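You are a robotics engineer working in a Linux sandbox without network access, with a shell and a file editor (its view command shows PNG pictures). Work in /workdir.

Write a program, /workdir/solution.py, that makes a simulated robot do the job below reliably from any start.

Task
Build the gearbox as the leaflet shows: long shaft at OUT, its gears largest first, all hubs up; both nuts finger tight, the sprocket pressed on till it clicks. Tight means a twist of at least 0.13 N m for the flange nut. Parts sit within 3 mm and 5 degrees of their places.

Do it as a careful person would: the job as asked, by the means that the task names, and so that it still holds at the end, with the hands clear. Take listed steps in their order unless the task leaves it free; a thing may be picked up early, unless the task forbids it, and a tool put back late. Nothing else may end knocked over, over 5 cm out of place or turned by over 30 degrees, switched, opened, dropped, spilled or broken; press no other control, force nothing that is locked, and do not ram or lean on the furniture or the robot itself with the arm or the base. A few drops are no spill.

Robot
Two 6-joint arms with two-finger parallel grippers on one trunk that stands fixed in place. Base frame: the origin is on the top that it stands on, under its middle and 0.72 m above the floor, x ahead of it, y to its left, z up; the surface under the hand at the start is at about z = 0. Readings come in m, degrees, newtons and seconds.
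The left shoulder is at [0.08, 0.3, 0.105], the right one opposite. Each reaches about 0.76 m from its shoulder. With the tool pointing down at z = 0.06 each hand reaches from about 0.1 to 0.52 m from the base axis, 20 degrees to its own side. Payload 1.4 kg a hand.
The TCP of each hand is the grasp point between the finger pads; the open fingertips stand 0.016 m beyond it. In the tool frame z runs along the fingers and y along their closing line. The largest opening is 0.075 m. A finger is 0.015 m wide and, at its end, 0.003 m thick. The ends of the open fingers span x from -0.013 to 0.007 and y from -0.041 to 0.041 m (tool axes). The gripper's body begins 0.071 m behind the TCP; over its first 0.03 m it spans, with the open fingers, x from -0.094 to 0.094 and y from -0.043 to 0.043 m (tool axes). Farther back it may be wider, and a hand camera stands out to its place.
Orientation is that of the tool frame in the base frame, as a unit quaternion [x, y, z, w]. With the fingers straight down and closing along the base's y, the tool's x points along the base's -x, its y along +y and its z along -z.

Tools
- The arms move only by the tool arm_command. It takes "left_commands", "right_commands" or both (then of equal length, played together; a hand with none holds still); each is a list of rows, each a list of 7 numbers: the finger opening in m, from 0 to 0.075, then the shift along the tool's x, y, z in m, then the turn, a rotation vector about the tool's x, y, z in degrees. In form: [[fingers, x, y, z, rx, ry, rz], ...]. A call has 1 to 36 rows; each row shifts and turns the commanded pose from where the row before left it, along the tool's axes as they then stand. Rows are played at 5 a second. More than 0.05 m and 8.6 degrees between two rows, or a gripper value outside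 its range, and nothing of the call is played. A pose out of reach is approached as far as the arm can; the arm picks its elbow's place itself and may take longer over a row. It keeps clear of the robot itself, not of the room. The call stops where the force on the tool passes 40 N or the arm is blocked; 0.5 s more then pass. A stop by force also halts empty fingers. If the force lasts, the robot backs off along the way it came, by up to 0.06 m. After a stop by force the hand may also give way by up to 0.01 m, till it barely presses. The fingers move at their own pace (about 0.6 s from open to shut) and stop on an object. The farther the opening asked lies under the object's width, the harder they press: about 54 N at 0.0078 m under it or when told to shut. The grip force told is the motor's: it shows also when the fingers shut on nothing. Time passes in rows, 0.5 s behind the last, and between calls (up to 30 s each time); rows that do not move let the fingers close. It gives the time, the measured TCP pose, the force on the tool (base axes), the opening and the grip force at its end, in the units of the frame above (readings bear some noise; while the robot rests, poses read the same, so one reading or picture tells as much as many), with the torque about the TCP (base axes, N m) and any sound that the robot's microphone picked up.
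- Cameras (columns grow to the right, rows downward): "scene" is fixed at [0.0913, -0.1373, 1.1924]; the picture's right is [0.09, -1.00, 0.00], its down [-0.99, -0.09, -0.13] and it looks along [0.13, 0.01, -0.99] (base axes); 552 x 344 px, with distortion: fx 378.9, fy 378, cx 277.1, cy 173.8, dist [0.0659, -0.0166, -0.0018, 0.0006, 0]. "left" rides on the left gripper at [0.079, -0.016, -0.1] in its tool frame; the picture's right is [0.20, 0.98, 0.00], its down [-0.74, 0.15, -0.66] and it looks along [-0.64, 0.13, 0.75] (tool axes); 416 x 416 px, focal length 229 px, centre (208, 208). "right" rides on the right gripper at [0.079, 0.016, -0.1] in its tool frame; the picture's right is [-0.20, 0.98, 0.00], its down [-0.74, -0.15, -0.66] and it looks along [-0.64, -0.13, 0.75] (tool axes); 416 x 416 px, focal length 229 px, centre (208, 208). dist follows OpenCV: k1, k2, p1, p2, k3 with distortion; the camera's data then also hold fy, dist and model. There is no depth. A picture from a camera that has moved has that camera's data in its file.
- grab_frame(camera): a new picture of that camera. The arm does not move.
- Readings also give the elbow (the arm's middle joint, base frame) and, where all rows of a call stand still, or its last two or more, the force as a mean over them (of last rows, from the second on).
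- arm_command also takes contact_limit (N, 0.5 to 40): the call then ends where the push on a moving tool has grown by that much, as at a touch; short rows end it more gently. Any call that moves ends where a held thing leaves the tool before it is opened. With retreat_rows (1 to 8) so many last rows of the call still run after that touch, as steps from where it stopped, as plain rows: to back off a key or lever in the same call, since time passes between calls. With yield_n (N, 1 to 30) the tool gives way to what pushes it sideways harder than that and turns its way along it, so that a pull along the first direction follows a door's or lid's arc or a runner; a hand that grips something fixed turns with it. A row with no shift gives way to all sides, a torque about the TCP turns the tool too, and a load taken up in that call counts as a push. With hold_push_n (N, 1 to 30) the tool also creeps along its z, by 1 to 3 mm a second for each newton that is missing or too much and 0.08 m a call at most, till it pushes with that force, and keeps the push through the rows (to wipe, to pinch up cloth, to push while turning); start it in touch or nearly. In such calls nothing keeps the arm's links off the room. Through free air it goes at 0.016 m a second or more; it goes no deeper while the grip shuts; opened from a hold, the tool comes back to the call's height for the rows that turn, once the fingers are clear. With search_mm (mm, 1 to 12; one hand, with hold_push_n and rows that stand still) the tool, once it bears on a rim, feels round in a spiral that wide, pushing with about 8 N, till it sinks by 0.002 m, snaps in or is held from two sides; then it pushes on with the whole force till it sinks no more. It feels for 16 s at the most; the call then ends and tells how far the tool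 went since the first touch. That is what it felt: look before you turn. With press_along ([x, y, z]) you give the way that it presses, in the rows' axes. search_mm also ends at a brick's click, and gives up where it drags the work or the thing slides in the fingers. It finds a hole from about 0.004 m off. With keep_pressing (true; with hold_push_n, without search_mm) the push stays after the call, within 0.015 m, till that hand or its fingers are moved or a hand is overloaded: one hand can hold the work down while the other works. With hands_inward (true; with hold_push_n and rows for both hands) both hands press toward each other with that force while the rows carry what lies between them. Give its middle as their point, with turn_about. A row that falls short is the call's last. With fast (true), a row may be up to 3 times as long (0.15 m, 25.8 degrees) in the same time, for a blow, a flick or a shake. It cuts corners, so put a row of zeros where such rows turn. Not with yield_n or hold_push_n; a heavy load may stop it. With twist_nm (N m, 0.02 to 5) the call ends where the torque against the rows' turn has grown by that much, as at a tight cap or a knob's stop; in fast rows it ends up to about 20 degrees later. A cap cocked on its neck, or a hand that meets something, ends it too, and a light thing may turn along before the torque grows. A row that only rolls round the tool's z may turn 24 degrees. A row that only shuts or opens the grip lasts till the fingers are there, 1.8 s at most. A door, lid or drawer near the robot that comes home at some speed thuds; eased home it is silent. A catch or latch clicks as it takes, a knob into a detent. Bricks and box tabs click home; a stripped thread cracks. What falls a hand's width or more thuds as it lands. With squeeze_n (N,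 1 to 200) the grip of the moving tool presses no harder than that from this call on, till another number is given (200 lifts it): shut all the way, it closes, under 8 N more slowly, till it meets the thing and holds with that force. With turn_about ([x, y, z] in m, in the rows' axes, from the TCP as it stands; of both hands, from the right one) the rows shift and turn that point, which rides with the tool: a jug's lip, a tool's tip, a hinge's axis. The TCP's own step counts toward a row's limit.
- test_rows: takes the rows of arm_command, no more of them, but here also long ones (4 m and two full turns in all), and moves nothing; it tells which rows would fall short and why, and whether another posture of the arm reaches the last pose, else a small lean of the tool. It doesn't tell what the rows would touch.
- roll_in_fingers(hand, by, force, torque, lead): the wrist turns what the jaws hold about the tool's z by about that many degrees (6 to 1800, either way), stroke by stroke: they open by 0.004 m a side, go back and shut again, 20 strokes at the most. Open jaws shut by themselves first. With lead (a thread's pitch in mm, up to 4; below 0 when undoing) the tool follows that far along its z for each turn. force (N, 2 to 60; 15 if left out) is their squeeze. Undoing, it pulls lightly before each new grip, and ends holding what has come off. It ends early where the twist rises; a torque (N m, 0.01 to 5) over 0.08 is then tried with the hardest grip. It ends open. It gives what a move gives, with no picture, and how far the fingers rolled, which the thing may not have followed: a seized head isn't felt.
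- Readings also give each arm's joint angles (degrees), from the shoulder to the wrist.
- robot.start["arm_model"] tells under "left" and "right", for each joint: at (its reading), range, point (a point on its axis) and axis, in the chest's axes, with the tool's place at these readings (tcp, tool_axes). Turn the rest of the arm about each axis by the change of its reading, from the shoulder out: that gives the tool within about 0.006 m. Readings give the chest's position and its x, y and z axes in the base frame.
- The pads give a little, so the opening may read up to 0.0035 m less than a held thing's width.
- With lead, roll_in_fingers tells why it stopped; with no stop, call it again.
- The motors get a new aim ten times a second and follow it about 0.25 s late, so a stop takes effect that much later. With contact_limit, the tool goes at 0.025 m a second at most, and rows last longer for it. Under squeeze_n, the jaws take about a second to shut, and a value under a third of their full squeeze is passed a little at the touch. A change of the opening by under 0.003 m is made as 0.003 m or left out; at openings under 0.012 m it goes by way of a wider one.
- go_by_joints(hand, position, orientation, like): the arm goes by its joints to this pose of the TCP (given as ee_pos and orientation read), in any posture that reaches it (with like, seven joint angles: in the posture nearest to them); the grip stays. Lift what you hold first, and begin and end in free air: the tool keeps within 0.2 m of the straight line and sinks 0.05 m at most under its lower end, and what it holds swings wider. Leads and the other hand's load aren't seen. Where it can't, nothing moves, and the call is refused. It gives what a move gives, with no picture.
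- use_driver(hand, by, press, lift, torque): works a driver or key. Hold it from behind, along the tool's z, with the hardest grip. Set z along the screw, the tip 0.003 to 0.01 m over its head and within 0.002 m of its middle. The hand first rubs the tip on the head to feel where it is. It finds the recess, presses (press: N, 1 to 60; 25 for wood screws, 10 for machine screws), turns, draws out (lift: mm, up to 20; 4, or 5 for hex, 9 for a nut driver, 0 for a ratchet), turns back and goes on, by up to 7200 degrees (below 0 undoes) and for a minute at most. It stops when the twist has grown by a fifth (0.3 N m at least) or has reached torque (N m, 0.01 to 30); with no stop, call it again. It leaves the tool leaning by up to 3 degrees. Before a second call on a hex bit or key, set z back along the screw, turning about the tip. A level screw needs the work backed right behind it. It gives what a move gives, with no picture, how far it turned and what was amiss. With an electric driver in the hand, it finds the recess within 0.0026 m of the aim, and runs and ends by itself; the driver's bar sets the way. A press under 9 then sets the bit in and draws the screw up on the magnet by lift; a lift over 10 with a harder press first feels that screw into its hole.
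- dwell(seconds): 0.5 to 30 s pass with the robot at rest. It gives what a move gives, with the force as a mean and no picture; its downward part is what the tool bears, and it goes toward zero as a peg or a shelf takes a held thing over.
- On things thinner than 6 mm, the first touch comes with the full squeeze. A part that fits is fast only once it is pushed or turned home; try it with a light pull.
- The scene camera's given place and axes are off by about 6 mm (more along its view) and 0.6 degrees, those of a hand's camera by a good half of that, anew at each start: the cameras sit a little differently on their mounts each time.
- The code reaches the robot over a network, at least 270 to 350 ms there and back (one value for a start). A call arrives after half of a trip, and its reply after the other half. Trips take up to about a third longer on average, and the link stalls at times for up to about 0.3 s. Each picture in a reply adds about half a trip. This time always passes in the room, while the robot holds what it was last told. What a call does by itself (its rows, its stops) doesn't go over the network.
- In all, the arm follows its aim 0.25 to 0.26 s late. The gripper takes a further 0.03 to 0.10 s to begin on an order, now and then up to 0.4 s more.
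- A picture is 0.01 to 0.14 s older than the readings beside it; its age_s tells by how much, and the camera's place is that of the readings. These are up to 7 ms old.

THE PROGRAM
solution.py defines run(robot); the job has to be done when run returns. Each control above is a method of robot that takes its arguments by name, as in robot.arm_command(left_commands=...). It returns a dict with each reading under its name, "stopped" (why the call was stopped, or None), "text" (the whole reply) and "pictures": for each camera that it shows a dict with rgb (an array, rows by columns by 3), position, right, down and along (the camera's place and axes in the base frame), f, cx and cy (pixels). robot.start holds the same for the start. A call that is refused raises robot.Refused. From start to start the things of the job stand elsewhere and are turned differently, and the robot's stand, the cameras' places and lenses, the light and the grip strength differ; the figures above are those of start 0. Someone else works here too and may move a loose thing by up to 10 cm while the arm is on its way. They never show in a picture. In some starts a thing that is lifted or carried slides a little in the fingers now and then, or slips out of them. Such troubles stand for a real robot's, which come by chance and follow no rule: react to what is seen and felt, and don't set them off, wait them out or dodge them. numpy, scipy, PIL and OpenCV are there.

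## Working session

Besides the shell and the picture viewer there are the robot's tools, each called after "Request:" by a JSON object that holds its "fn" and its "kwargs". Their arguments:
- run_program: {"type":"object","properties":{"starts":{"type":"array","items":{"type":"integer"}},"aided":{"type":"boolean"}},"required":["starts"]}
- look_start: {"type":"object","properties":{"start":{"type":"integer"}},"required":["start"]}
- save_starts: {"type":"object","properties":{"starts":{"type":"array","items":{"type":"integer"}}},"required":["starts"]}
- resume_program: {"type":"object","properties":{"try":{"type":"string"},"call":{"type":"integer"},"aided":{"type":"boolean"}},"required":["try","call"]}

Start 0 reads:
t: 0.0
left_ee_pos: [0.3964, 0.2968, 0.129]
left_orientation: [0.0, 1.0, -0.002, -0.008]
left_contact_force: [-0.3, 0.0, -0.4]
left_torque: [0.03, -0.02, 0.0]
left_width: 0.075
left_grasp_force: 0.0
left_joint angles: [0.4, 25.4, 0.0, 72.6, 82.9, 89.8, 0.4]
left_elbow: [0.193, 0.2989, 0.343]
right_ee_pos: [0.4002, -0.3008, 0.1263]
right_orientation: [-0.003, 1.0, -0.005, 0.001]
right_contact_force: [-0.2, -0.6, 0.2]
right_torque: [-0.05, -0.04, 0.05]
right_width: 0.075
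right_grasp_force: 0.1
right_joint angles: [0.2, 25.3, 0.0, 73.2, 81.4, 90.6, -0.1]
right_elbow: [0.1931, -0.3, 0.3441]
chest position: [-0.0, 0.0001, 0.1049]
chest axes: [[1.0, 0.0, 0.0], [0.0, 1.0, 0.0], [0.0, 0.0, 1.0]]
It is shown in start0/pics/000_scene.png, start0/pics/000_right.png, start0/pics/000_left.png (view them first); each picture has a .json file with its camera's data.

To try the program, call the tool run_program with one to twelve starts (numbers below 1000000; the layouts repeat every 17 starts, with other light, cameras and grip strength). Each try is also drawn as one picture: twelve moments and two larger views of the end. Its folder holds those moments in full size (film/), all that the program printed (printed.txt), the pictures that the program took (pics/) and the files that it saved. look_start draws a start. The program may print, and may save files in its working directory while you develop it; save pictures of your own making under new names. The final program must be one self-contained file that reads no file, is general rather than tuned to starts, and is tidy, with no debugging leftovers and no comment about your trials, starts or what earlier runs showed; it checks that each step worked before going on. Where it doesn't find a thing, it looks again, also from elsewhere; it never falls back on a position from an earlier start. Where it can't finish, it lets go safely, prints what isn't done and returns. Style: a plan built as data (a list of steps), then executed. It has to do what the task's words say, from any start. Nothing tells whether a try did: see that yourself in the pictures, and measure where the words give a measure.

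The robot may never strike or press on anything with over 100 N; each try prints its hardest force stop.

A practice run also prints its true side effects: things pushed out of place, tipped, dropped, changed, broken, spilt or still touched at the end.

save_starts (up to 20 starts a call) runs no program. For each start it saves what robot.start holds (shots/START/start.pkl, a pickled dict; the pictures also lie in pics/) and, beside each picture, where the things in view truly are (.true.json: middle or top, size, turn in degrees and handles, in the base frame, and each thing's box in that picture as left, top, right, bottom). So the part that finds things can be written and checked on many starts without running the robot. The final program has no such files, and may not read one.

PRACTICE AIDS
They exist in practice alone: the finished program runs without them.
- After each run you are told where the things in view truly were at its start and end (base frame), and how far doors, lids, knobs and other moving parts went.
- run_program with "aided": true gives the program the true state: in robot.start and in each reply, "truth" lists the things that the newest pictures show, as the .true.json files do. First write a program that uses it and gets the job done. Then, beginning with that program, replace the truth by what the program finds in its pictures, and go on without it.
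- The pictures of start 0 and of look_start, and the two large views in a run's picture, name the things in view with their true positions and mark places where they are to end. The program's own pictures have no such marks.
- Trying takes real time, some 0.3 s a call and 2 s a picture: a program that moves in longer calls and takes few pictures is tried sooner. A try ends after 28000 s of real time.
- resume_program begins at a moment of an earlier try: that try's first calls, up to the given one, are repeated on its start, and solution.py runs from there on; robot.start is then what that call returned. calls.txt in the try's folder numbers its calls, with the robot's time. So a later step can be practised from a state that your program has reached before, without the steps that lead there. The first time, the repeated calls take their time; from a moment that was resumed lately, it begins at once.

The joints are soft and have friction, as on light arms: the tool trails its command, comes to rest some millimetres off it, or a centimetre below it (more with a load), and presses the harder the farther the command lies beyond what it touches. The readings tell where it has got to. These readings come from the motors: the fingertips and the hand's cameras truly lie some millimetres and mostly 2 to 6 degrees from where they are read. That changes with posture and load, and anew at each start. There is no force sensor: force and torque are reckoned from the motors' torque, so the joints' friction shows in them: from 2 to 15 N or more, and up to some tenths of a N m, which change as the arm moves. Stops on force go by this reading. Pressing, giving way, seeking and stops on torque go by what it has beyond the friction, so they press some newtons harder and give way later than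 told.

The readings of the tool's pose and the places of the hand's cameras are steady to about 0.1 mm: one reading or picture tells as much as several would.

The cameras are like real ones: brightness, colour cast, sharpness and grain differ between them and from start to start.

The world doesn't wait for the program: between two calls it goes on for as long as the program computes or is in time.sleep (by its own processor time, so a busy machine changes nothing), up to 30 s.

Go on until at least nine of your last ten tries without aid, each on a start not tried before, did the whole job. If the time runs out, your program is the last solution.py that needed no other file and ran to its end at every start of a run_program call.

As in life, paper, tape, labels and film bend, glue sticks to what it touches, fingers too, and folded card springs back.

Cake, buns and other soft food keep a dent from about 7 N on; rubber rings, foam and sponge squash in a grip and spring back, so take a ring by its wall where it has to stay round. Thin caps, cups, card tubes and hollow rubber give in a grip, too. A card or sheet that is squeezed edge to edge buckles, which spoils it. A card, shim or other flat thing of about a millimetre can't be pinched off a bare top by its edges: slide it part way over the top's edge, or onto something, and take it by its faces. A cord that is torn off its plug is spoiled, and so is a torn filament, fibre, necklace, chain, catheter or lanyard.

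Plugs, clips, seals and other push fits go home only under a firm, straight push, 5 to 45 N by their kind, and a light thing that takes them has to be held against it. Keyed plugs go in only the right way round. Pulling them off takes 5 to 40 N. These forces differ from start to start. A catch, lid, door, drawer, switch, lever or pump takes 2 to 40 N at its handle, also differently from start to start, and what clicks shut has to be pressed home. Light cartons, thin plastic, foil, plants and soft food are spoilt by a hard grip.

```bash
cd /workdir; ls -laR . | head -50; cat start0/pics/*.json; nproc; free -g; python3 -c "import cv2,scipy,numpy;print(cv2.__version__,scipy.__version__,numpy.__version__)"
```

```text
.:
total 16
drwxr-xr-x  4 agent agent 4096 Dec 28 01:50 .
drwxr-xr-x 22 root  root  4096 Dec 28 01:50 ..
drwxr-xr-x  2 agent agent 4096 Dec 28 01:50 pics
drwxr-xr-x  3 agent agent 4096 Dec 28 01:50 start0

./pics:
total 8
drwxr-xr-x 2 agent agent 4096 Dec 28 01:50 .
drwxr-xr-x 4 agent agent 4096 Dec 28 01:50 ..

./start0:
total 12
drwxr-xr-x 3 agent agent 4096 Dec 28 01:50 .
drwxr-xr-x 4 agent agent 4096 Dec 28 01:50 ..
drwxr-xr-x 2 agent agent 4096 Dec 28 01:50 pics

./start0/pics:
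total 792
drwxr-xr-x 2 agent agent   4096 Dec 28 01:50 .
drwxr-xr-x 3 agent agent   4096 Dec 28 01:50 ..
-rw-r--r-- 1 agent agent    197 Jan  1  1970 000_left.json
-rw-r--r-- 1 agent agent 220676 Jan  1  1970 000_left.png
-rw-r--r-- 1 agent agent    198 Jan  1  1970 000_right.json
-rw-r--r-- 1 agent agent 300481 Jan  1  1970 000_right.png
-rw-r--r-- 1 agent agent    278 Jan  1  1970 000_scene.json
-rw-r--r-- 1 agent agent 265464 Jan  1  1970 000_scene.png
{"position": [0.3183, 0.28, 0.2301], "right": [-0.2026, 0.9793, -0.0012], "down": [0.7493, 0.1557, 0.6438], "along": [0.6305, 0.1296, -0.7652], "f": 229.1, "cx": 208.0, "cy": 208.0, "age_s": 0.056}{"position": [0.3205, -0.284, 0.2275], "right": [0.1975, 0.9802, -0.0104], "down": [0.7382, -0.1418, 0.6595], "along": [0.645, -0.138, -0.7517], "f": 229.1, "cx": 208.0, "cy": 208.0, "age_s": 0.033}{"position": [0.0913, -0.1373, 1.1924], "right": [0.0883, -0.9961, 0.0], "down": [-0.9872, -0.0876, -0.1333], "along": [0.1327, 0.0118, -0.9911], "f": 378.9, "cx": 277.1, "cy": 173.8, "fy": 378.0, "dist": [0.0659, -0.0166, -0.0018, 0.0006, 0], "model": "radial", "age_s": 0.102}2
               total        used        free      shared  buff/cache   available
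Mem:               3           0           3           0           0           3
Swap:              0           0           0
4.12.0 1.16.1 2.3.5
```

View /workdir/start0/pics/000_scene.png

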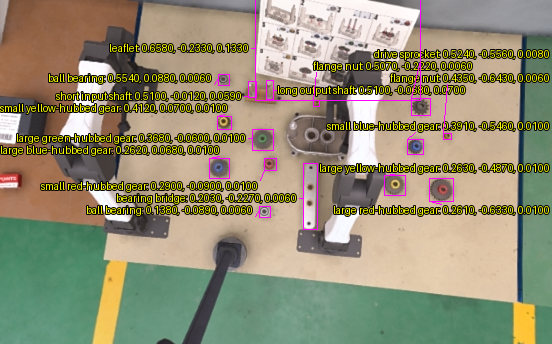

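View /workdir/start0/pics/000_right.png

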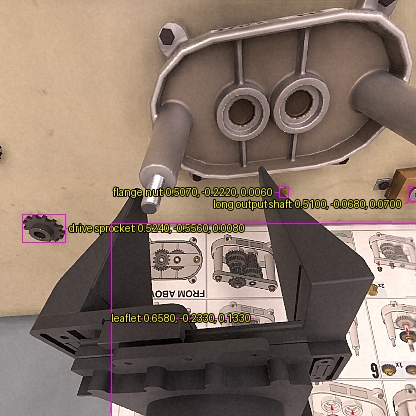

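View /workdir/start0/pics/000_left.png

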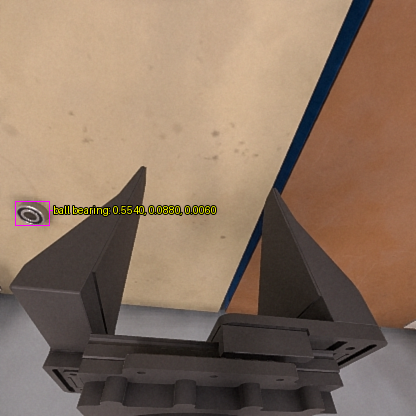

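Request:
{"fn": "save_starts", "kwargs": {"starts": [0,1,2,3,4,5,6,7,8,9,10,11,12,13,14,15,16]}}

```text
shots/0: start.pkl, pics/000_scene.true.json, pics/000_right.true.json, pics/000_left.true.json
shots/1: start.pkl, pics/000_scene.true.json, pics/000_right.true.json, pics/000_left.true.json
shots/2: start.pkl, pics/000_scene.true.json, pics/000_right.true.json, pics/000_left.true.json
shots/3: start.pkl, pics/000_scene.true.json, pics/000_right.true.json, pics/000_left.true.json
shots/4: start.pkl, pics/000_scene.true.json, pics/000_right.true.json, pics/000_left.true.json
shots/5: start.pkl, pics/000_scene.true.json, pics/000_right.true.json, pics/000_left.true.json
shots/6: start.pkl, pics/000_scene.true.json, pics/000_right.true.json, pics/000_left.true.json
shots/7: start.pkl, pics/000_scene.true.json, pics/000_right.true.json, pics/000_left.true.json
shots/8: start.pkl, pics/000_scene.true.json, pics/000_right.true.json, pics/000_left.true.json
shots/9: start.pkl, pics/000_scene.true.json, pics/000_right.true.json, pics/000_left.true.json
shots/10: start.pkl, pics/000_scene.true.json, pics/000_right.true.json, pics/000_left.true.json
shots/11: start.pkl, pics/000_scene.true.json, pics/000_right.true.json, pics/000_left.true.json
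shots/12: start.pkl, pics/000_scene.true.json, pics/000_right.true.json, pics/000_left.true.json
shots/13: start.pkl, pics/000_scene.true.json, pics/000_right.true.json, pics/000_left.true.json
shots/14: start.pkl, pics/000_scene.true.json, pics/000_right.true.json, pics/000_left.true.json
shots/15: start.pkl, pics/000_scene.true.json, pics/000_right.true.json, pics/000_left.true.json
shots/16: start.pkl, pics/000_scene.true.json, pics/000_right.true.json, pics/000_left.true.json
```

Request:
{"fn": "look_start", "kwargs": {"start": 1}}

```text
t: 0.0
left_ee_pos: [0.3979, 0.2967, 0.1106]
left_orientation: [0.0, 1.0, -0.002, -0.006]
left_contact_force: [0.2, 0.2, -0.2]
left_torque: [-0.02, -0.04, 0.0]
left_width: 0.075
left_grasp_force: 0.1
left_joint angles: [0.4, 25.2, 0.0, 77.1, 78.4, 89.8, 0.4]
left_elbow: [0.193, 0.2989, 0.3442]
right_ee_pos: [0.395, -0.3025, 0.1265]
right_orientation: [-0.003, 1.0, -0.006, -0.009]
right_contact_force: [-0.1, 0.3, -0.5]
right_torque: [-0.06, 0.06, 0.07]
right_width: 0.075
right_grasp_force: 0.1
right_joint angles: [0.0, 25.2, 0.0, 73.5, 82.4, 90.7, -0.3]
right_elbow: [0.192, -0.3, 0.3442]
chest position: [0.0001, 0.0, 0.1052]
chest axes: [[1.0, 0.0, 0.0], [0.0, 1.0, 0.0], [0.0, 0.0, 1.0]]
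pictures: runs/002_start1/pics/000_scene.png, runs/002_start1/pics/000_right.png, runs/002_start1/pics/000_left.png
```

```bash
cd /workdir; cat shots/0/pics/000_scene.true.json; echo; cat shots/0/pics/000_right.true.json; echo; python3 -c "
import pickle
s=pickle.load(open('shots/0/start.pkl','rb'))
for k,v in s.items():
    if k=='pictures':
        for c,p in v.items(): print(c,{a:(b if a!='rgb' else b.shape) for a,b in p.items()})
    else: print(k,':',v)
"
```

```text
{"time_s": 0.0, "things": [{"name": "ball bearing", "centre": [0.138, -0.089, 0.006], "size": [0.035, 0.035, 0.011], "yaw": 146.0, "tilt": 0, "foot_top_z": [0.0, 0.011], "box": [259, 206, 270, 217]}, {"name": "short input shaft", "centre": [0.51, -0.012, 0.059], "size": [0.024, 0.024, 0.106], "yaw": -90.0, "tilt": 0, "foot_top_z": [0.006, 0.112], "box": [248, 81, 256, 97]}, {"name": "ball bearing", "centre": [0.554, 0.088, 0.006], "size": [0.035, 0.035, 0.011], "yaw": -179.0, "tilt": 0, "foot_top_z": [0.0, 0.011], "box": [218, 74, 229, 85]}, {"name": "long output shaft", "centre": [0.51, -0.068, 0.07], "size": [0.024, 0.024, 0.128], "yaw": -90.0, "tilt": 0, "foot_top_z": [0.006, 0.134], "box": [266, 80, 273, 99]}, {"name": "small red-hubbed gear", "centre": [0.29, -0.09, 0.01], "size": [0.04, 0.039, 0.019], "yaw": 106.0, "tilt": 0, "foot_top_z": [0.0, 0.019], "box": [264, 158, 276, 170]}, {"name": "large red-hubbed gear", "centre": [0.261, -0.633, 0.01], "size": [0.07, 0.069, 0.019], "yaw": -132.0, "tilt": 0, "foot_top_z": [0.0, 0.019], "box": [429, 178, 453, 201]}, {"name": "small yellow-hubbed gear", "centre": [0.412, 0.07, 0.01], "size": [0.044, 0.044, 0.019], "yaw": -113.0, "tilt": 0, "foot_top_z": [0.0, 0.019], "box": [217, 116, 231, 129]}, {"name": "large yellow-hubbed gear", "centre": [0.263,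 -0.487, 0.01], "size": [0.064, 0.064, 0.019], "yaw": -93.0, "tilt": 0, "foot_top_z": [0.0, 0.019], "box": [384, 175, 405, 195]}, {"name": "large blue-hubbed gear", "centre": [0.262, 0.068, 0.01], "size": [0.062, 0.062, 0.019], "yaw": -47.0, "tilt": 0, "foot_top_z": [0.0, 0.019], "box": [209, 158, 229, 178]}, {"name": "small blue-hubbed gear", "centre": [0.391, -0.546, 0.01], "size": [0.047, 0.047, 0.019], "yaw": 4.0, "tilt": 0, "foot_top_z": [0.0, 0.019], "box": [407, 139, 423, 154]}, {"name": "large green-hubbed gear", "centre": [0.368, -0.06, 0.01], "size": [0.067, 0.067, 0.019], "yaw": 171.0, "tilt": 0, "foot_top_z": [0.0, 0.019], "box": [252, 129, 273, 150]}, {"name": "bearing bridge", "centre": [0.203, -0.227, 0.006], "size": [0.208, 0.038, 0.012], "yaw": -177.0, "tilt": 0, "foot_top_z": [0.0, 0.012], "box": [303, 163, 317, 229]}, {"name": "flange nut", "centre": [0.435, -0.643, 0.006], "size": [0.021, 0.021, 0.012], "yaw": -104.0, "tilt": 0, "foot_top_z": [0.0, 0.012], "box": [443, 133, 451, 139]}, {"name": "flange nut", "centre": [0.507, -0.222, 0.006], "size": [0.021, 0.021, 0.012], "yaw": 146.0, "tilt": 0, "foot_top_z": [0.0, 0.012], "box": [313, 100, 319, 106]}, {"name": "drive sprocket", "centre": [0.524, -0.556, 0.008], "size": [0.052, 0.052, 0.015], "yaw": -89.0, "tilt": 0, "foot_top_z": [0.0, 0.015], "box": [411, 98, 430, 115]}, {"name": "leaflet", "centre": [0.658, -0.233, 0.133], "size": [0.42, 0.193, 0.265], "yaw": -97.0, "tilt": 0, "foot_top_z": [0.0, 0.265], "box": [255, -2, 420, 100]}]}
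{"time_s": 0.0, "things": [{"name": "ball bearing", "centre": [0.138, -0.089, 0.006], "size": [0.035, 0.035, 0.011], "yaw": 146.0, "tilt": 0, "foot_top_z": [0.0, 0.011]}, {"name": "short input shaft", "centre": [0.51, -0.012, 0.059], "size": [0.024, 0.024, 0.106], "yaw": -90.0, "tilt": 0, "foot_top_z": [0.006, 0.112]}, {"name": "ball bearing", "centre": [0.554, 0.088, 0.006], "size": [0.035, 0.035, 0.011], "yaw": -179.0, "tilt": 0, "foot_top_z": [0.0, 0.011]}, {"name": "long output shaft", "centre": [0.51, -0.068, 0.07], "size": [0.024, 0.024, 0.128], "yaw": -90.0, "tilt": 0, "foot_top_z": [0.006, 0.134], "box": [408, 186, 416, 201]}, {"name": "small red-hubbed gear", "centre": [0.29, -0.09, 0.01], "size": [0.04, 0.039, 0.019], "yaw": 106.0, "tilt": 0, "foot_top_z": [0.0, 0.019]}, {"name": "large red-hubbed gear", "centre": [0.261, -0.633, 0.01], "size": [0.07, 0.069, 0.019], "yaw": -132.0, "tilt": 0, "foot_top_z": [0.0, 0.019]}, {"name": "small yellow-hubbed gear", "centre": [0.412, 0.07, 0.01], "size": [0.044, 0.044, 0.019], "yaw": -113.0, "tilt": 0, "foot_top_z": [0.0, 0.019]}, {"name": "large yellow-hubbed gear", "centre": [0.263, -0.487, 0.01], "size": [0.064, 0.064, 0.019], "yaw": -93.0, "tilt": 0, "foot_top_z": [0.0, 0.019]}, {"name": "large blue-hubbed gear", "centre": [0.262, 0.068, 0.01], "size": [0.062, 0.062, 0.019], "yaw": -47.0, "tilt": 0, "foot_top_z": [0.0, 0.019]}, {"name": "small blue-hubbed gear", "centre": [0.391, -0.546, 0.01], "size": [0.047, 0.047, 0.019], "yaw": 4.0, "tilt": 0, "foot_top_z": [0.0, 0.019]}, {"name": "large green-hubbed gear", "centre": [0.368, -0.06, 0.01], "size": [0.067, 0.067, 0.019], "yaw": 171.0, "tilt": 0, "foot_top_z": [0.0, 0.019]}, {"name": "bearing bridge", "centre": [0.203, -0.227, 0.006], "size": [0.208, 0.038, 0.012],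 "yaw": -177.0, "tilt": 0, "foot_top_z": [0.0, 0.012]}, {"name": "flange nut", "centre": [0.435, -0.643, 0.006], "size": [0.021, 0.021, 0.012], "yaw": -104.0, "tilt": 0, "foot_top_z": [0.0, 0.012]}, {"name": "flange nut", "centre": [0.507, -0.222, 0.006], "size": [0.021, 0.021, 0.012], "yaw": 146.0, "tilt": 0, "foot_top_z": [0.0, 0.012], "box": [279, 186, 288, 197]}, {"name": "drive sprocket", "centre": [0.524, -0.556, 0.008], "size": [0.052, 0.052, 0.015], "yaw": -89.0, "tilt": 0, "foot_top_z": [0.0, 0.015], "box": [22, 214, 65, 242]}, {"name": "leaflet", "centre": [0.658, -0.233, 0.133], "size": [0.42, 0.193, 0.265], "yaw": -97.0, "tilt": 0, "foot_top_z": [0.0, 0.265], "box": [111, 223, 416, 416]}]}
stopped : None
text : t: 0.0
left_ee_pos: [0.3964, 0.2968, 0.129]
left_orientation: [0.0, 1.0, -0.002, -0.008]
left_contact_force: [-0.3, 0.0, -0.4]
left_torque: [0.03, -0.02, 0.0]
left_width: 0.075
left_grasp_force: 0.0
left_joint angles: [0.4, 25.4, 0.0, 72.6, 82.9, 89.8, 0.4]
left_elbow: [0.193, 0.2989, 0.343]
right_ee_pos: [0.4002, -0.3008, 0.1263]
right_orientation: [-0.003, 1.0, -0.005, 0.001]
right_contact_force: [-0.2, -0.6, 0.2]
right_torque: [-0.05, -0.04, 0.05]
right_width: 0.075
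right_grasp_force: 0.1
right_joint angles: [0.2, 25.3, 0.0, 73.2, 81.4, 90.6, -0.1]
right_elbow: [0.1931, -0.3, 0.3441]
chest position: [-0.0, 0.0001, 0.1049]
chest axes: [[1.0, 0.0, 0.0], [0.0, 1.0, 0.0], [0.0, 0.0, 1.0]]
t : 0.0
left_ee_pos : [0.3964, 0.2968, 0.129]
left_orientation : [0.0, 1.0, -0.002, -0.008]
left_contact_force : [-0.3, 0.0, -0.4]
left_torque : [0.03, -0.02, 0.0]
left_width : 0.075
left_grasp_force : 0.0
left_joint angles : [0.4, 25.4, 0.0, 72.6, 82.9, 89.8, 0.4]
left_elbow : [0.193, 0.2989, 0.343]
right_ee_pos : [0.4002, -0.3008, 0.1263]
right_orientation : [-0.003, 1.0, -0.005, 0.001]
right_contact_force : [-0.2, -0.6, 0.2]
right_torque : [-0.05, -0.04, 0.05]
right_width : 0.075
right_grasp_force : 0.1
right_joint angles : [0.2, 25.3, 0.0, 73.2, 81.4, 90.6, -0.1]
right_elbow : [0.1931, -0.3, 0.3441]
chest position : [-0.0, 0.0001, 0.1049]
chest axes : [[1.0, 0.0, 0.0], [0.0, 1.0, 0.0], [0.0, 0.0, 1.0]]
scene {'position': array([ 0.0913, -0.1373,  1.1924]), 'right': array([ 0.0883, -0.9961,  0.    ]), 'down': array([-0.9872, -0.0876, -0.1333]), 'along': array([ 0.1327,  0.0118, -0.9911]), 'f': 378.9, 'cx': 277.1, 'cy': 173.8, 'fy': 378.0, 'dist': array([ 0.0659, -0.0166, -0.0018,  0.0006,  0.    ]), 'model': 'radial', 'age_s': 0.102, 'rgb': (344, 552, 3)}
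right {'position': array([ 0.3205, -0.284 ,  0.2275]), 'right': array([ 0.1975,  0.9802, -0.0104]), 'down': array([ 0.7382, -0.1418,  0.6595]), 'along': array([ 0.645 , -0.138 , -0.7517]), 'f': 229.1, 'cx': 208.0, 'cy': 208.0, 'age_s': 0.033, 'rgb': (416, 416, 3)}
left {'position': array([0.3183, 0.28  , 0.2301]), 'right': array([-0.2026,  0.9793, -0.0012]), 'down': array([0.7493, 0.1557, 0.6438]), 'along': array([ 0.6305,  0.1296, -0.7652]), 'f': 229.1, 'cx': 208.0, 'cy': 208.0, 'age_s': 0.056, 'rgb': (416, 416, 3)}
arm_model : {'left': {'at': [0.42, 25.44, 0.0, 72.62, 82.9, 89.79, 0.39], 'range': [[-148.0, 173.0], [-88.0, 118.0], [0.0, 0.0], [2.0, 175.0], [-88.0, 88.0], [2.0, 178.0], [-118.0, 118.0]], 'point': [[0.06, 0.3, -0.0409], [0.08, 0.2998, 0.0], [0.08, 0.2998, 0.0], [0.1934, 0.299, 0.2384], [0.4444, 0.2972, 0.2635], [0.4826, 0.2969, 0.1889], [0.4426, 0.2971, 0.1543]], 'axis': [[0.0, 0.0, -1.0], [0.0073, 1.0, 0.0], [0.0, 0.0, 0.0], [0.0073, 1.0, 0.0], [0.0073, 1.0, 0.0], [0.9998, -0.0073, -0.0165], [0.0166, 0.0035, 0.9999]], 'slides': [False, False, False, False, False, False, False], 'tcp': [0.3964, 0.2967, 0.024], 'tool_axes': [[-0.9999, 0.0005, 0.0166], [0.0004, 1.0, -0.0035], [-0.0166, -0.0035, -0.9999]]}, 'right': {'at': [0.17, 25.26, 0.0, 73.24, 81.41, 90.57, -0.14], 'range': [[-148.0, 173.0], [-88.0, 118.0], [0.0, 0.0], [2.0, 175.0], [-88.0, 88.0], [2.0, 178.0], [-118.0, 118.0]], 'point': [[0.06, -0.3, -0.0409], [0.08, -0.2999, 0.0], [0.08, -0.2999, 0.0], [0.1927, -0.2996, 0.2388], [0.4439, -0.2989, 0.2619], [0.4835, -0.2988, 0.188], [0.444, -0.2992, 0.1526]], 'axis': [[0.0, 0.0, 1.0], [-0.0029, 1.0, 0.0], [0.0, 0.0, 0.0], [-0.0029, 1.0, 0.0], [-0.0029, 1.0, 0.0], [-1.0, -0.0029, -0.0015], [0.0016, -0.01, -0.9999]], 'slides': [False, False, False, False,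 False, False, False], 'tcp': [0.4002, -0.3008, 0.0215], 'tool_axes': [[-1.0, -0.0053, -0.0015], [-0.0053, 0.9999, -0.01], [0.0016, -0.01, -0.9999]]}}
```

```bash
cd /workdir; mkdir -p v; python3 -c "
import cv2,numpy as np
im=cv2.imread('shots/0/pics/000_scene.png')
cv2.imwrite('v/a.png',cv2.resize(im,None,fx=3,fy=3,interpolation=cv2.INTER_CUBIC))
ims=[cv2.imread(f'shots/{i}/pics/000_scene.png') for i in range(17)]
print([i.shape for i in ims])
ims=[cv2.resize(i,(552,344)) for i in ims]
ims.append(ims[0]*0)
cv2.imwrite('v/b.png',np.vstack([np.hstack(ims[r*3:r*3+3]) for r in range(3)]))
cv2.imwrite('v/c.png',np.vstack([np.hstack(ims[r*3:r*3+3]) for r in range(3,6)]))
"
```

```text
[(344, 552, 3), (344, 552, 3), (344, 552, 3), (344, 552, 3), (344, 552, 3), (344, 552, 3), (344, 552, 3), (344, 552, 3), (344, 552, 3), (344, 552, 3), (344, 552, 3), (344, 552, 3), (344, 552, 3), (344, 552, 3), (344, 552, 3), (344, 552, 3), (344, 552, 3)]
```

View /workdir/v/a.png

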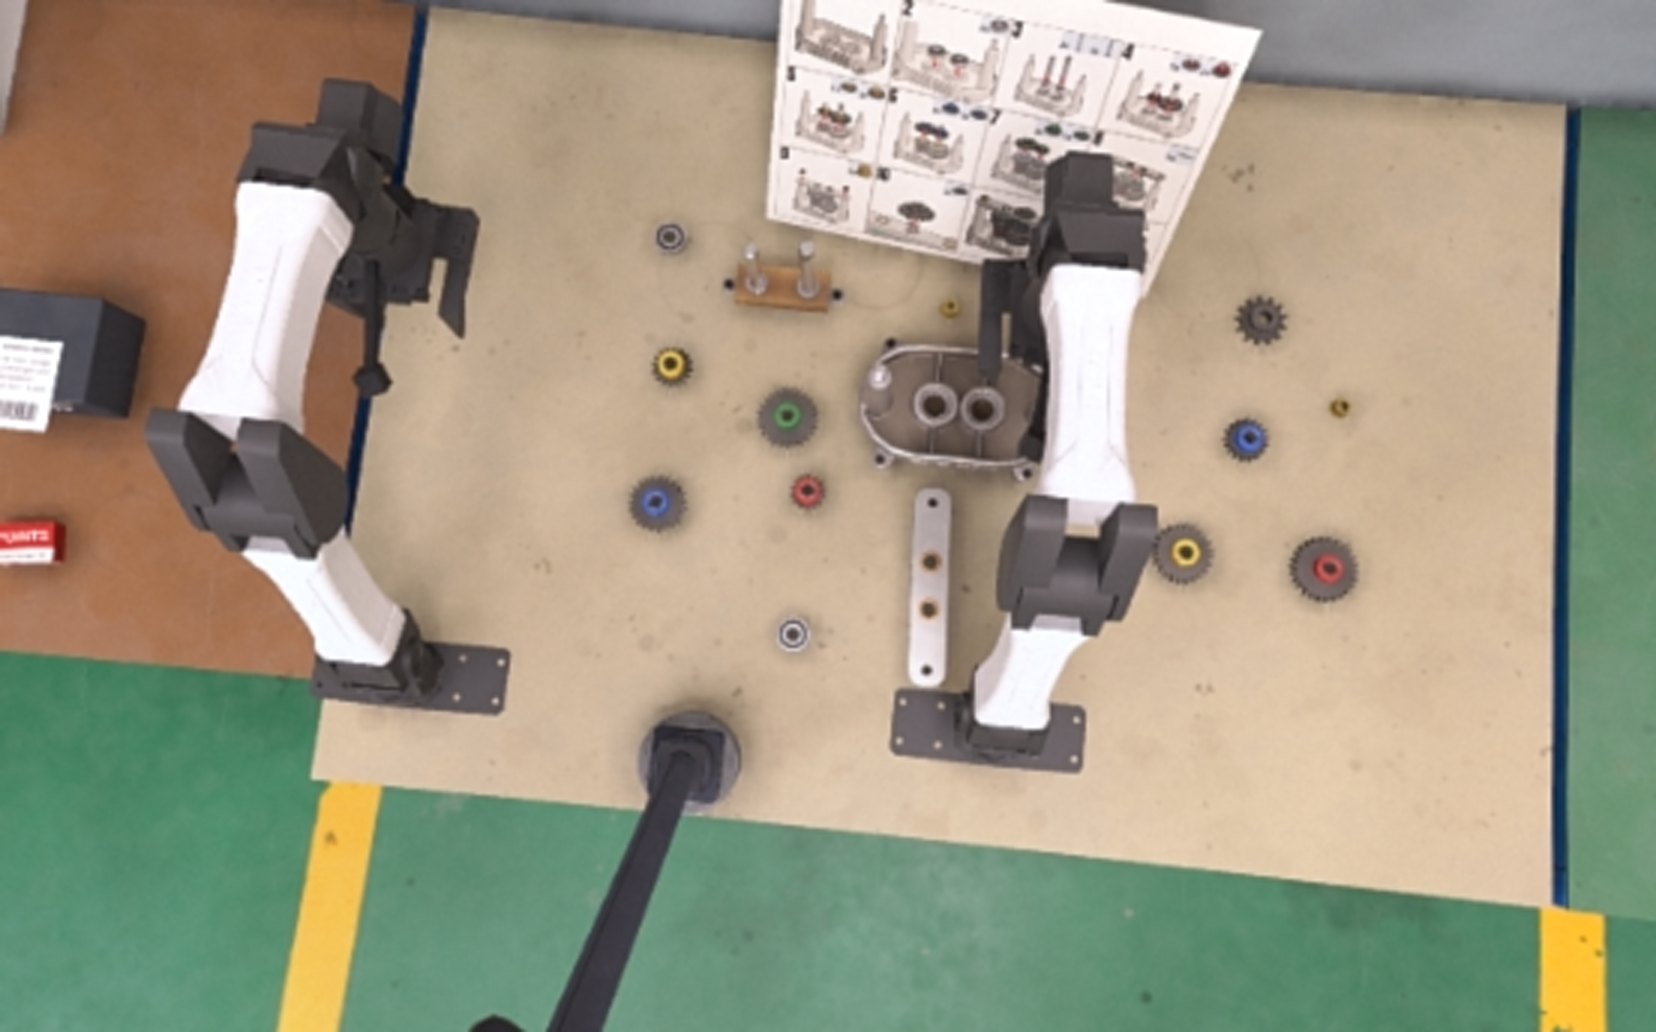

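View /workdir/v/b.png

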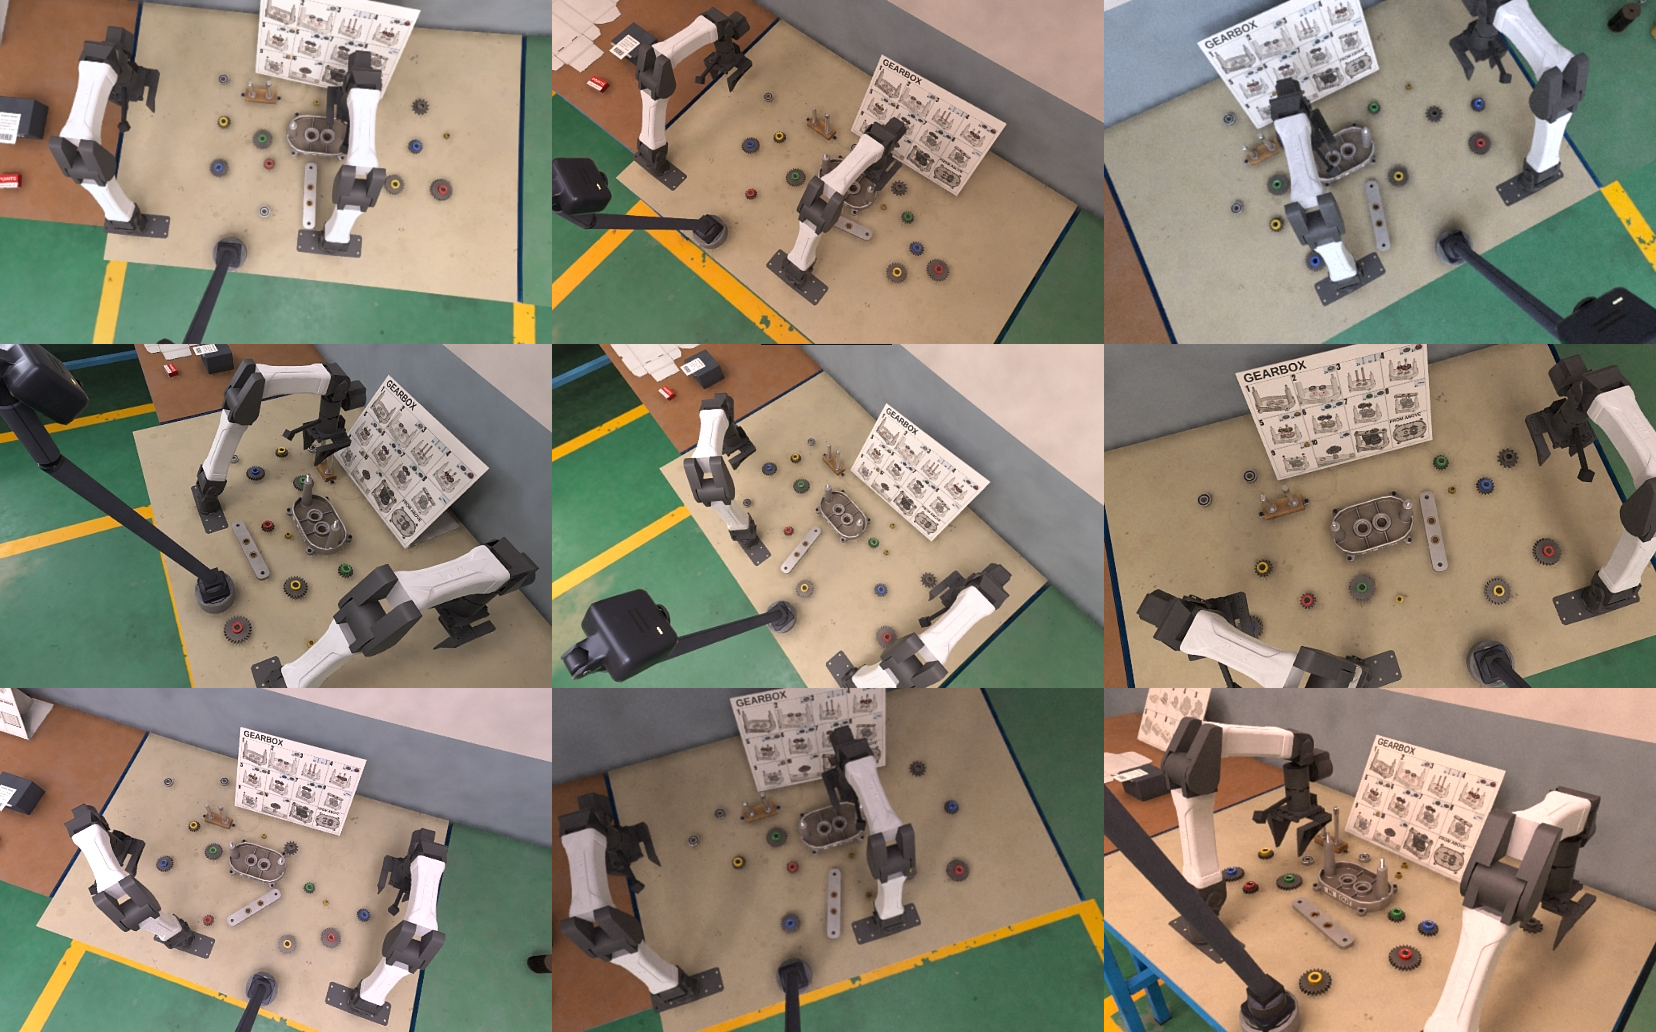

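View /workdir/v/c.png

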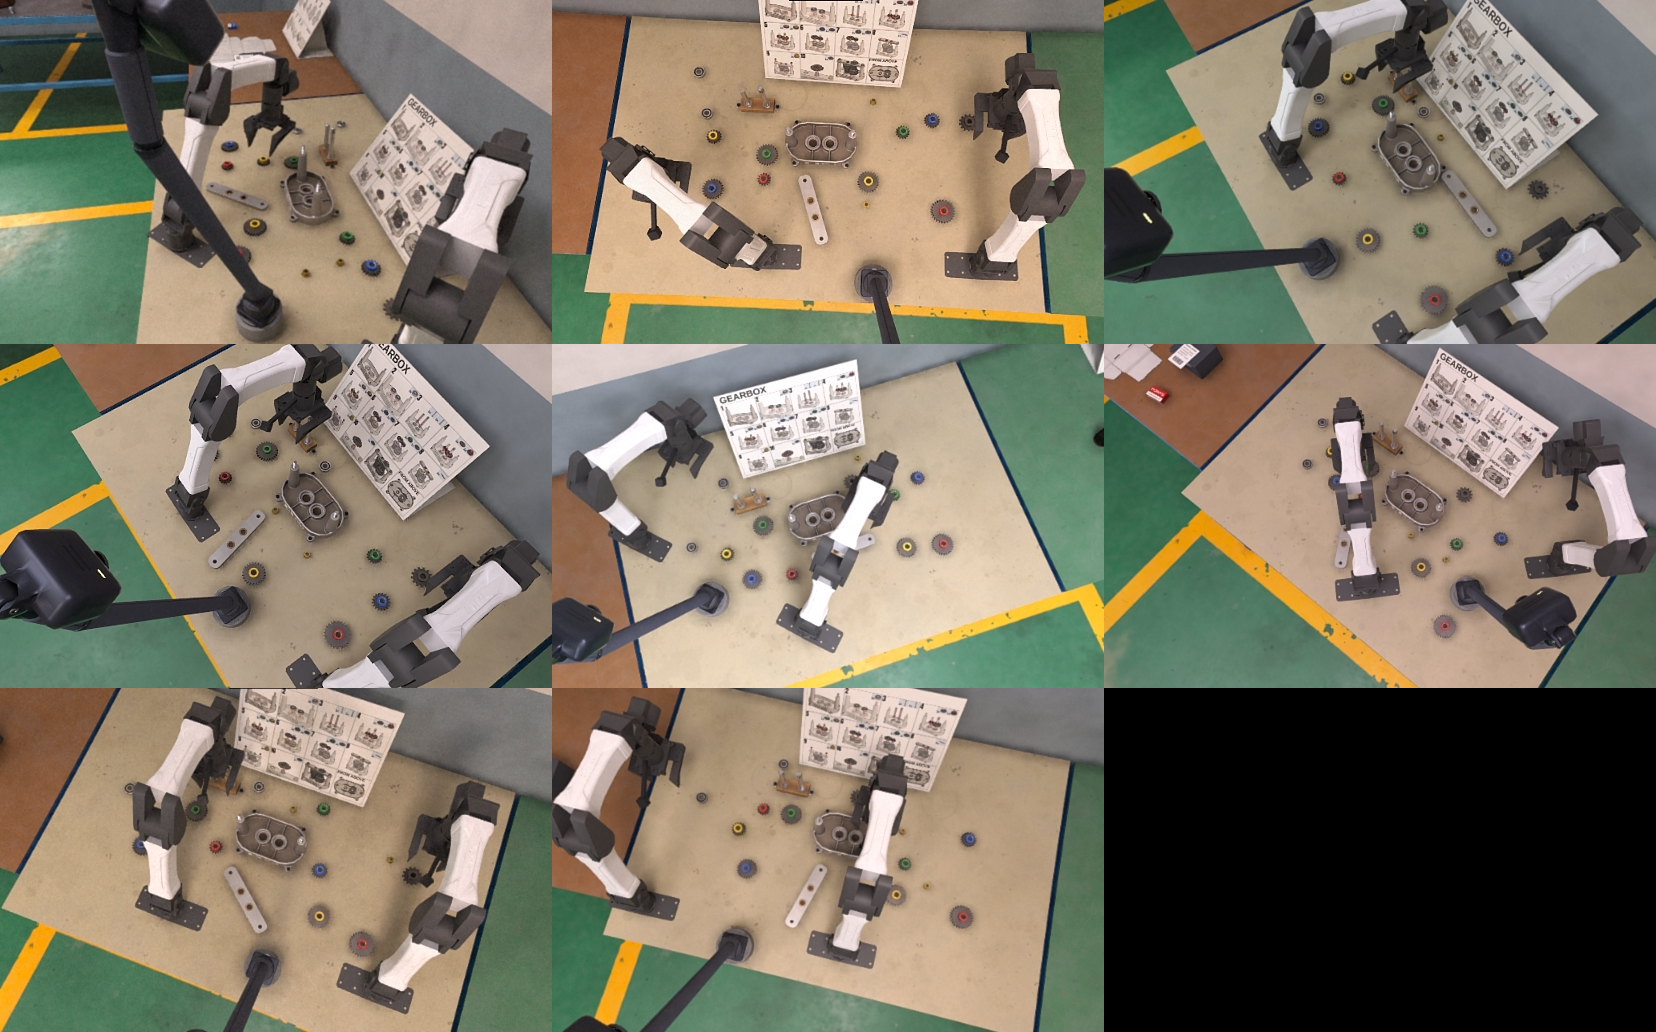

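```bash
cd /workdir; python3 -c "
import json,pickle,numpy as np
for i in range(17):
    s=pickle.load(open(f'shots/{i}/start.pkl','rb'))
    t=json.load(open(f'shots/{i}/pics/000_scene.true.json'))['things']
    print('---',i,'L',s['left_ee_pos'],'R',s['right_ee_pos'],'cam',s['pictures']['scene']['position'],round(s['pictures']['scene']['f']), s['left_orientation'], s['right_orientation'], s['left_joint angles'], s['right_joint angles'])
    print('; '.join(f\"{x['name'].replace('-hubbed gear','').replace('ball ','').replace(' shaft','').replace('bearing bridge','bridge').replace('flange ','').replace('drive ','')} {x['centre'][0]:.2f},{x['centre'][1]:.2f}\"+(f\" y{x['yaw']:.0f}\" if x['name'] in('leaflet','bearing bridge') else '') for x in t))
"
```

```text
--- 0 L [0.3964, 0.2968, 0.129] R [0.4002, -0.3008, 0.1263] cam [ 0.0913 -0.1373  1.1924] 379 [0.0, 1.0, -0.002, -0.008] [-0.003, 1.0, -0.005, 0.001] [0.4, 25.4, 0.0, 72.6, 82.9, 89.8, 0.4] [0.2, 25.3, 0.0, 73.2, 81.4, 90.6, -0.1]
bearing 0.14,-0.09; short input 0.51,-0.01; bearing 0.55,0.09; long output 0.51,-0.07; small red 0.29,-0.09; large red 0.26,-0.63; small yellow 0.41,0.07; large yellow 0.26,-0.49; large blue 0.26,0.07; small blue 0.39,-0.55; large green 0.37,-0.06; bridge 0.20,-0.23 y-177; nut 0.43,-0.64; nut 0.51,-0.22; sprocket 0.52,-0.56; leaflet 0.66,-0.23 y-97
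--- 1 L [0.3979, 0.2967, 0.1106] R [0.395, -0.3025, 0.1265] cam [-0.0827 -0.5443  1.4255] 458 [0.0, 1.0, -0.002, -0.006] [-0.003, 1.0, -0.006, -0.009] [0.4, 25.2, 0.0, 77.1, 78.4, 89.8, 0.4] [0.0, 25.2, 0.0, 73.5, 82.4, 90.7, -0.3]
bearing 0.49,0.19; short input 0.51,-0.01; bearing 0.52,-0.18; long output 0.51,-0.07; small red 0.17,-0.01; large red 0.34,-0.63; small yellow 0.39,0.05; large yellow 0.26,-0.53; large blue 0.31,0.11; small blue 0.36,-0.54; large green 0.31,-0.09; small green 0.42,-0.46; bridge 0.28,-0.31 y102; nut 0.48,-0.26; nut 0.41,-0.38; sprocket 0.49,-0.38
--- 2 L [0.3871, 0.2208, 0.1255] R [0.3967, -0.2969, 0.1219] cam [0.087  0.1943 1.1371] 383 [0.0, 1.0, -0.001, -0.008] [0.001, 1.0, 0.002, -0.012] [11.9, 25.0, 0.0, 74.0, 81.8, 89.7, 11.9] [0.4, 25.9, 0.0, 73.6, 81.9, 89.8, 0.5]
bearing 0.65,0.41; short input 0.51,0.39; bearing 0.39,0.50; long output 0.51,0.33; small red 0.30,0.34; large red 0.23,-0.23; small yellow 0.29,0.42; large yellow 0.26,0.04; large blue 0.15,0.36; small blue 0.34,-0.29; large green 0.40,0.37; small green 0.48,0.00; bridge 0.18,0.15 y164; nut 0.49,-0.13; nut 0.54,0.27; sprocket 0.38,-0.15
--- 3 L [0.3965, 0.297, 0.1109] R [0.3981, -0.2964, 0.125] cam [-0.0101 -0.4703  0.9291] 382 [0.0, 1.0, -0.002, -0.007] [0.0, 1.0, 0.003, -0.004] [0.4, 25.1, 0.0, 77.2, 78.5, 89.8, 0.4] [0.4, 25.3, 0.0, 73.6, 81.6, 89.7, 0.4]
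bearing 0.19,0.47; short input 0.46,0.34; bearing 0.47,0.41; long output 0.46,0.28; small red 0.20,0.16; large red 0.03,-0.11; small yellow 0.36,0.44; large yellow 0.20,-0.05; large blue 0.24,0.38; small blue 0.32,-0.16; large green 0.37,0.28; small green 0.35,-0.06; bridge 0.13,0.10 y95; nut 0.18,-0.21; nut 0.25,0.11; leaflet 0.62,0.16 y-87
--- 4 L [0.1788, 0.535, 0.1425] R [0.3954, -0.2965, 0.1273] cam [ 0.0833 -0.1671  1.1037] 310 [-0.002, 1.0, 0.007, 0.001] [-0.001, 1.0, 0.002, -0.012] [-55.1, 2.4, 0.0, 98.1, 78.8, 90.4, -54.9] [0.4, 25.6, 0.0, 72.9, 82.9, 89.8, 0.4]
bearing 0.51,0.51; short input 0.51,0.39; bearing 0.14,0.43; long output 0.51,0.33; small red 0.20,0.24; large red 0.23,-0.26; small yellow 0.41,0.48; large yellow 0.12,0.03; large blue 0.29,0.51; small blue 0.32,-0.14; large green 0.35,0.36; small green 0.41,0.01; bridge 0.19,0.15 y-165; nut 0.52,0.01; nut 0.43,-0.05; sprocket 0.48,-0.22
--- 5 L [0.205, 0.5212, 0.1304] R [0.3968, -0.2968, 0.1226] cam [0.1215 0.2297 1.1376] 458 [0.0, 1.0, 0.004, 0.0] [0.001, 1.0, 0.002, -0.013] [-49.3, 3.6, 0.0, 99.6, 76.4, 90.3, -49.2] [0.4, 25.9, 0.0, 73.5, 82.0, 89.8, 0.4]
bearing 0.62,0.42; short input 0.51,0.39; bearing 0.59,0.55; long output 0.51,0.33; small red 0.26,0.36; large red 0.20,-0.23; small yellow 0.37,0.45; large yellow 0.15,-0.08; large blue 0.24,0.51; small blue 0.41,-0.15; large green 0.25,0.23; small green 0.51,-0.06; bridge 0.34,0.02 y172; nut 0.20,0.15; nut 0.43,-0.07; sprocket 0.47,-0.23
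--- 6 L [0.1887, 0.5303, 0.1501] R [0.3968, -0.2966, 0.1222] cam [ 0.0463 -0.0319  1.1487] 333 [0.0, 1.0, 0.006, 0.003] [0.0, 1.0, 0.002, -0.012] [-53.1, 2.9, 0.0, 95.9, 80.4, 90.1, -53.0] [0.4, 25.9, 0.0, 73.6, 81.9, 89.8, 0.4]
bearing 0.68,0.40; short input 0.51,0.39; bearing 0.60,0.61; long output 0.51,0.33; small red 0.14,0.25; large red 0.23,-0.16; small yellow 0.46,0.44; large yellow 0.16,-0.03; large blue 0.28,0.48; small blue 0.34,-0.25; large green 0.39,0.33; small green 0.37,-0.04; bridge 0.24,0.12 y-39; nut 0.51,0.17; nut 0.34,-0.12; sprocket 0.49,0.07
--- 7 L [0.3975, 0.2967, 0.1284] R [0.3974, -0.3019, 0.1326] cam [ 0.0182 -0.107   1.1785] 396 [0.0, 1.0, -0.002, -0.006] [-0.003, 1.0, -0.007, 0.0] [0.4, 25.5, 0.0, 72.7, 82.6, 89.8, 0.3] [0.1, 24.8, 0.0, 72.6, 82.5, 90.8, -0.3]
bearing 0.48,0.18; short input 0.51,-0.01; bearing 0.55,0.08; long output 0.51,-0.07; small red 0.31,-0.09; large red 0.14,-0.56; small yellow 0.37,0.07; large yellow 0.19,-0.41; large blue 0.15,-0.03; small blue 0.34,-0.62; large green 0.42,-0.07; small green 0.50,-0.32; bridge 0.17,-0.17 y-19; nut 0.16,-0.28; nut 0.29,-0.27; sprocket 0.50,-0.56
--- 8 L [0.3067, 0.2968, 0.1189] R [0.3961, -0.2965, 0.1218] cam [-0.2854 -0.4803  0.7052] 458 [0.001, 1.0, -0.004, -0.001] [-0.008, 1.0, 0.005, -0.014] [0.5, 4.1, 0.0, 101.8, 74.2, 89.6, 0.3] [0.4, 25.9, 0.0, 73.8, 81.9, 89.4, -0.5]
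bearing 0.52,0.23; short input 0.51,0.39; bearing 0.40,0.34; long output 0.51,0.33; small red 0.23,0.36; large red 0.28,-0.08; small yellow 0.35,0.46; large yellow 0.12,0.01; large blue 0.23,0.45; small blue 0.39,-0.07; large green 0.31,0.31; small green 0.38,0.01; bridge 0.25,0.13 y82; nut 0.51,0.11; nut 0.56,0.13; sprocket 0.56,-0.24
--- 9 L [0.3988, 0.2968, 0.1143] R [0.3067, -0.2973, 0.18] cam [-0.3558 -0.294   0.7685] 386 [0.0, 1.0, -0.002, -0.004] [0.0, 0.969, 0.002, 0.249] [0.4, 25.3, 0.0, 76.1, 79.1, 89.8, 0.4] [0.6, -21.2, 0.0, 111.0, 61.3, 90.0, 0.6]
bearing 0.82,0.23; short input 0.64,0.20; bearing 0.69,0.34; long output 0.59,0.16; small red 0.38,0.42; large red 0.10,0.15; small yellow 0.46,0.34; large yellow 0.21,0.17; large blue 0.47,0.48; small blue 0.27,-0.14; large green 0.52,0.25; small green 0.32,-0.05; bridge 0.28,0.30 y-82; nut 0.16,-0.02; nut 0.24,-0.07; sprocket 0.19,-0.23
--- 10 L [0.1862, 0.5314, 0.1382] R [0.3967, -0.2969, 0.1227] cam [0.0239 0.1172 1.1897] 414 [-0.002, 1.0, 0.007, -0.001] [0.0, 1.0, 0.002, -0.012] [-53.3, 2.8, 0.0, 98.7, 77.9, 90.5, -53.2] [0.4, 25.8, 0.0, 73.6, 81.9, 89.7, 0.3]
bearing 0.48,0.51; short input 0.51,0.39; bearing 0.61,0.55; long output 0.51,0.33; small red 0.28,0.32; large red 0.21,-0.20; small yellow 0.40,0.48; large yellow 0.29,0.02; large blue 0.24,0.47; small blue 0.48,-0.17; large green 0.36,0.32; small green 0.44,-0.08; bridge 0.20,0.17 y19; nut 0.54,0.01; nut 0.22,0.02; sprocket 0.48,-0.28
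--- 11 L [0.3964, 0.2967, 0.1171] R [0.3965, -0.2963, 0.1222] cam [ 0.0459 -0.2069  1.0492] 400 [0.0, 1.0, -0.002, -0.008] [-0.001, 1.0, 0.003, -0.013] [0.4, 25.2, 0.0, 75.7, 80.0, 89.8, 0.4] [0.4, 25.8, 0.0, 73.7, 82.0, 89.7, 0.3]
bearing 0.23,0.41; short input 0.46,0.34; bearing 0.46,0.20; long output 0.46,0.28; small red 0.15,0.16; large red 0.19,-0.24; small yellow 0.34,0.42; large yellow 0.13,-0.02; large blue 0.18,0.33; small blue 0.40,-0.25; large green 0.38,0.29; small green 0.26,-0.08; bridge 0.41,-0.08 y-90; nut 0.46,0.11; nut 0.40,-0.31; sprocket 0.59,-0.15
--- 12 L [0.3965, 0.2968, 0.1168] R [0.3967, -0.2966, 0.1217] cam [ 0.0023 -0.1996  1.0742] 402 [-0.001, 1.0, -0.003, -0.007] [0.0, 1.0, 0.002, -0.013] [0.3, 25.1, 0.0, 75.9, 79.8, 89.7, 0.4] [0.4, 25.9, 0.0, 73.7, 81.9, 89.8, 0.4]
bearing 0.46,0.19; short input 0.46,0.34; bearing 0.37,0.43; long output 0.46,0.28; small red 0.19,0.33; large red 0.18,-0.21; large yellow 0.10,0.04; large blue 0.19,0.43; small blue 0.33,-0.21; large green 0.34,0.33; small green 0.40,-0.11; bridge 0.12,0.15 y14; nut 0.25,0.16; nut 0.25,0.00; sprocket 0.46,-0.22; leaflet 0.64,0.13 y-93
--- 13 L [0.2982, 0.243, 0.1206] R [0.3973, -0.2962, 0.1221] cam [ 0.034  -0.3743  1.4242] 458 [0.0, 1.0, -0.002, -0.004] [0.001, 1.0, 0.003, -0.011] [11.2, 3.8, 0.0, 101.8, 74.9, 89.6, 11.2] [0.4, 25.9, 0.0, 73.7, 81.7, 89.7, 0.5]
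bearing 0.34,0.16; short input 0.30,0.07; bearing 0.11,0.14; long output 0.34,0.03; small red 0.18,-0.18; large red 0.48,-0.56; small yellow 0.14,0.03; large yellow 0.42,-0.46; large blue 0.11,-0.08; small blue 0.65,-0.39; large green 0.27,-0.02; small green 0.56,-0.35; bridge 0.32,-0.28 y137; nut 0.62,-0.19; sprocket 0.54,-0.21; leaflet 0.60,0.03 y-46
--- 14 L [0.3972, 0.2964, 0.1217] R [0.3081, -0.2968, 0.1805] cam [-0.1687  0.2814  1.4419] 458 [0.0, 1.0, -0.002, -0.007] [0.001, 0.968, 0.004, 0.252] [0.4, 25.3, 0.0, 74.4, 81.1, 89.8, 0.4] [0.6, -21.2, 0.0, 111.1, 61.0, 90.0, 0.8]
bearing 0.50,0.46; short input 0.56,0.20; bearing 0.65,0.39; long output 0.53,0.16; small red 0.36,0.28; large red -0.09,0.08; small yellow 0.53,0.37; large yellow 0.10,0.13; large blue 0.42,0.36; small blue 0.16,-0.14; large green 0.46,0.25; small green 0.16,0.00; bridge 0.23,0.35 y-16; nut 0.12,0.04; nut 0.21,0.14; sprocket 0.33,-0.05
--- 15 L [0.398, 0.2964, 0.1167] R [0.3979, -0.2966, 0.1218] cam [ 0.026  -0.0227  1.165 ] 415 [0.001, 1.0, -0.002, -0.005] [0.0, 1.0, 0.003, -0.011] [0.4, 25.3, 0.0, 75.6, 79.7, 89.7, 0.3] [0.4, 26.0, 0.0, 73.5, 81.7, 89.7, 0.4]
bearing 0.49,0.20; short input 0.46,0.34; bearing 0.34,0.56; long output 0.46,0.28; small red 0.27,0.25; large red 0.16,-0.23; small yellow 0.45,0.48; large yellow 0.19,-0.10; large blue 0.20,0.45; small blue 0.31,-0.05; large green 0.35,0.35; small green 0.49,-0.00; bridge 0.16,0.12 y50; nut 0.41,-0.23; nut 0.46,0.08; sprocket 0.39,-0.30
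--- 16 L [0.3991, 0.2968, 0.1299] R [0.3945, -0.3018, 0.1269] cam [ 0.0941 -0.2548  1.176 ] 394 [0.0, 1.0, -0.002, -0.001] [-0.004, 1.0, -0.006, -0.009] [0.4, 25.2, 0.0, 72.5, 82.3, 89.8, 0.4] [0.1, 25.0, 0.0, 73.7, 82.3, 90.7, -0.4]
bearing 0.41,0.23; short input 0.51,-0.01; bearing 0.58,0.01; long output 0.51,-0.07; small red 0.42,0.03; large red 0.23,-0.62; small yellow 0.34,0.09; large yellow 0.25,-0.42; large blue 0.23,0.03; small blue 0.47,-0.60; large green 0.42,-0.05; small green 0.35,-0.43; bridge 0.19,-0.16 y165; nut 0.45,-0.40; nut 0.30,-0.51; sprocket 0.53,-0.25
```

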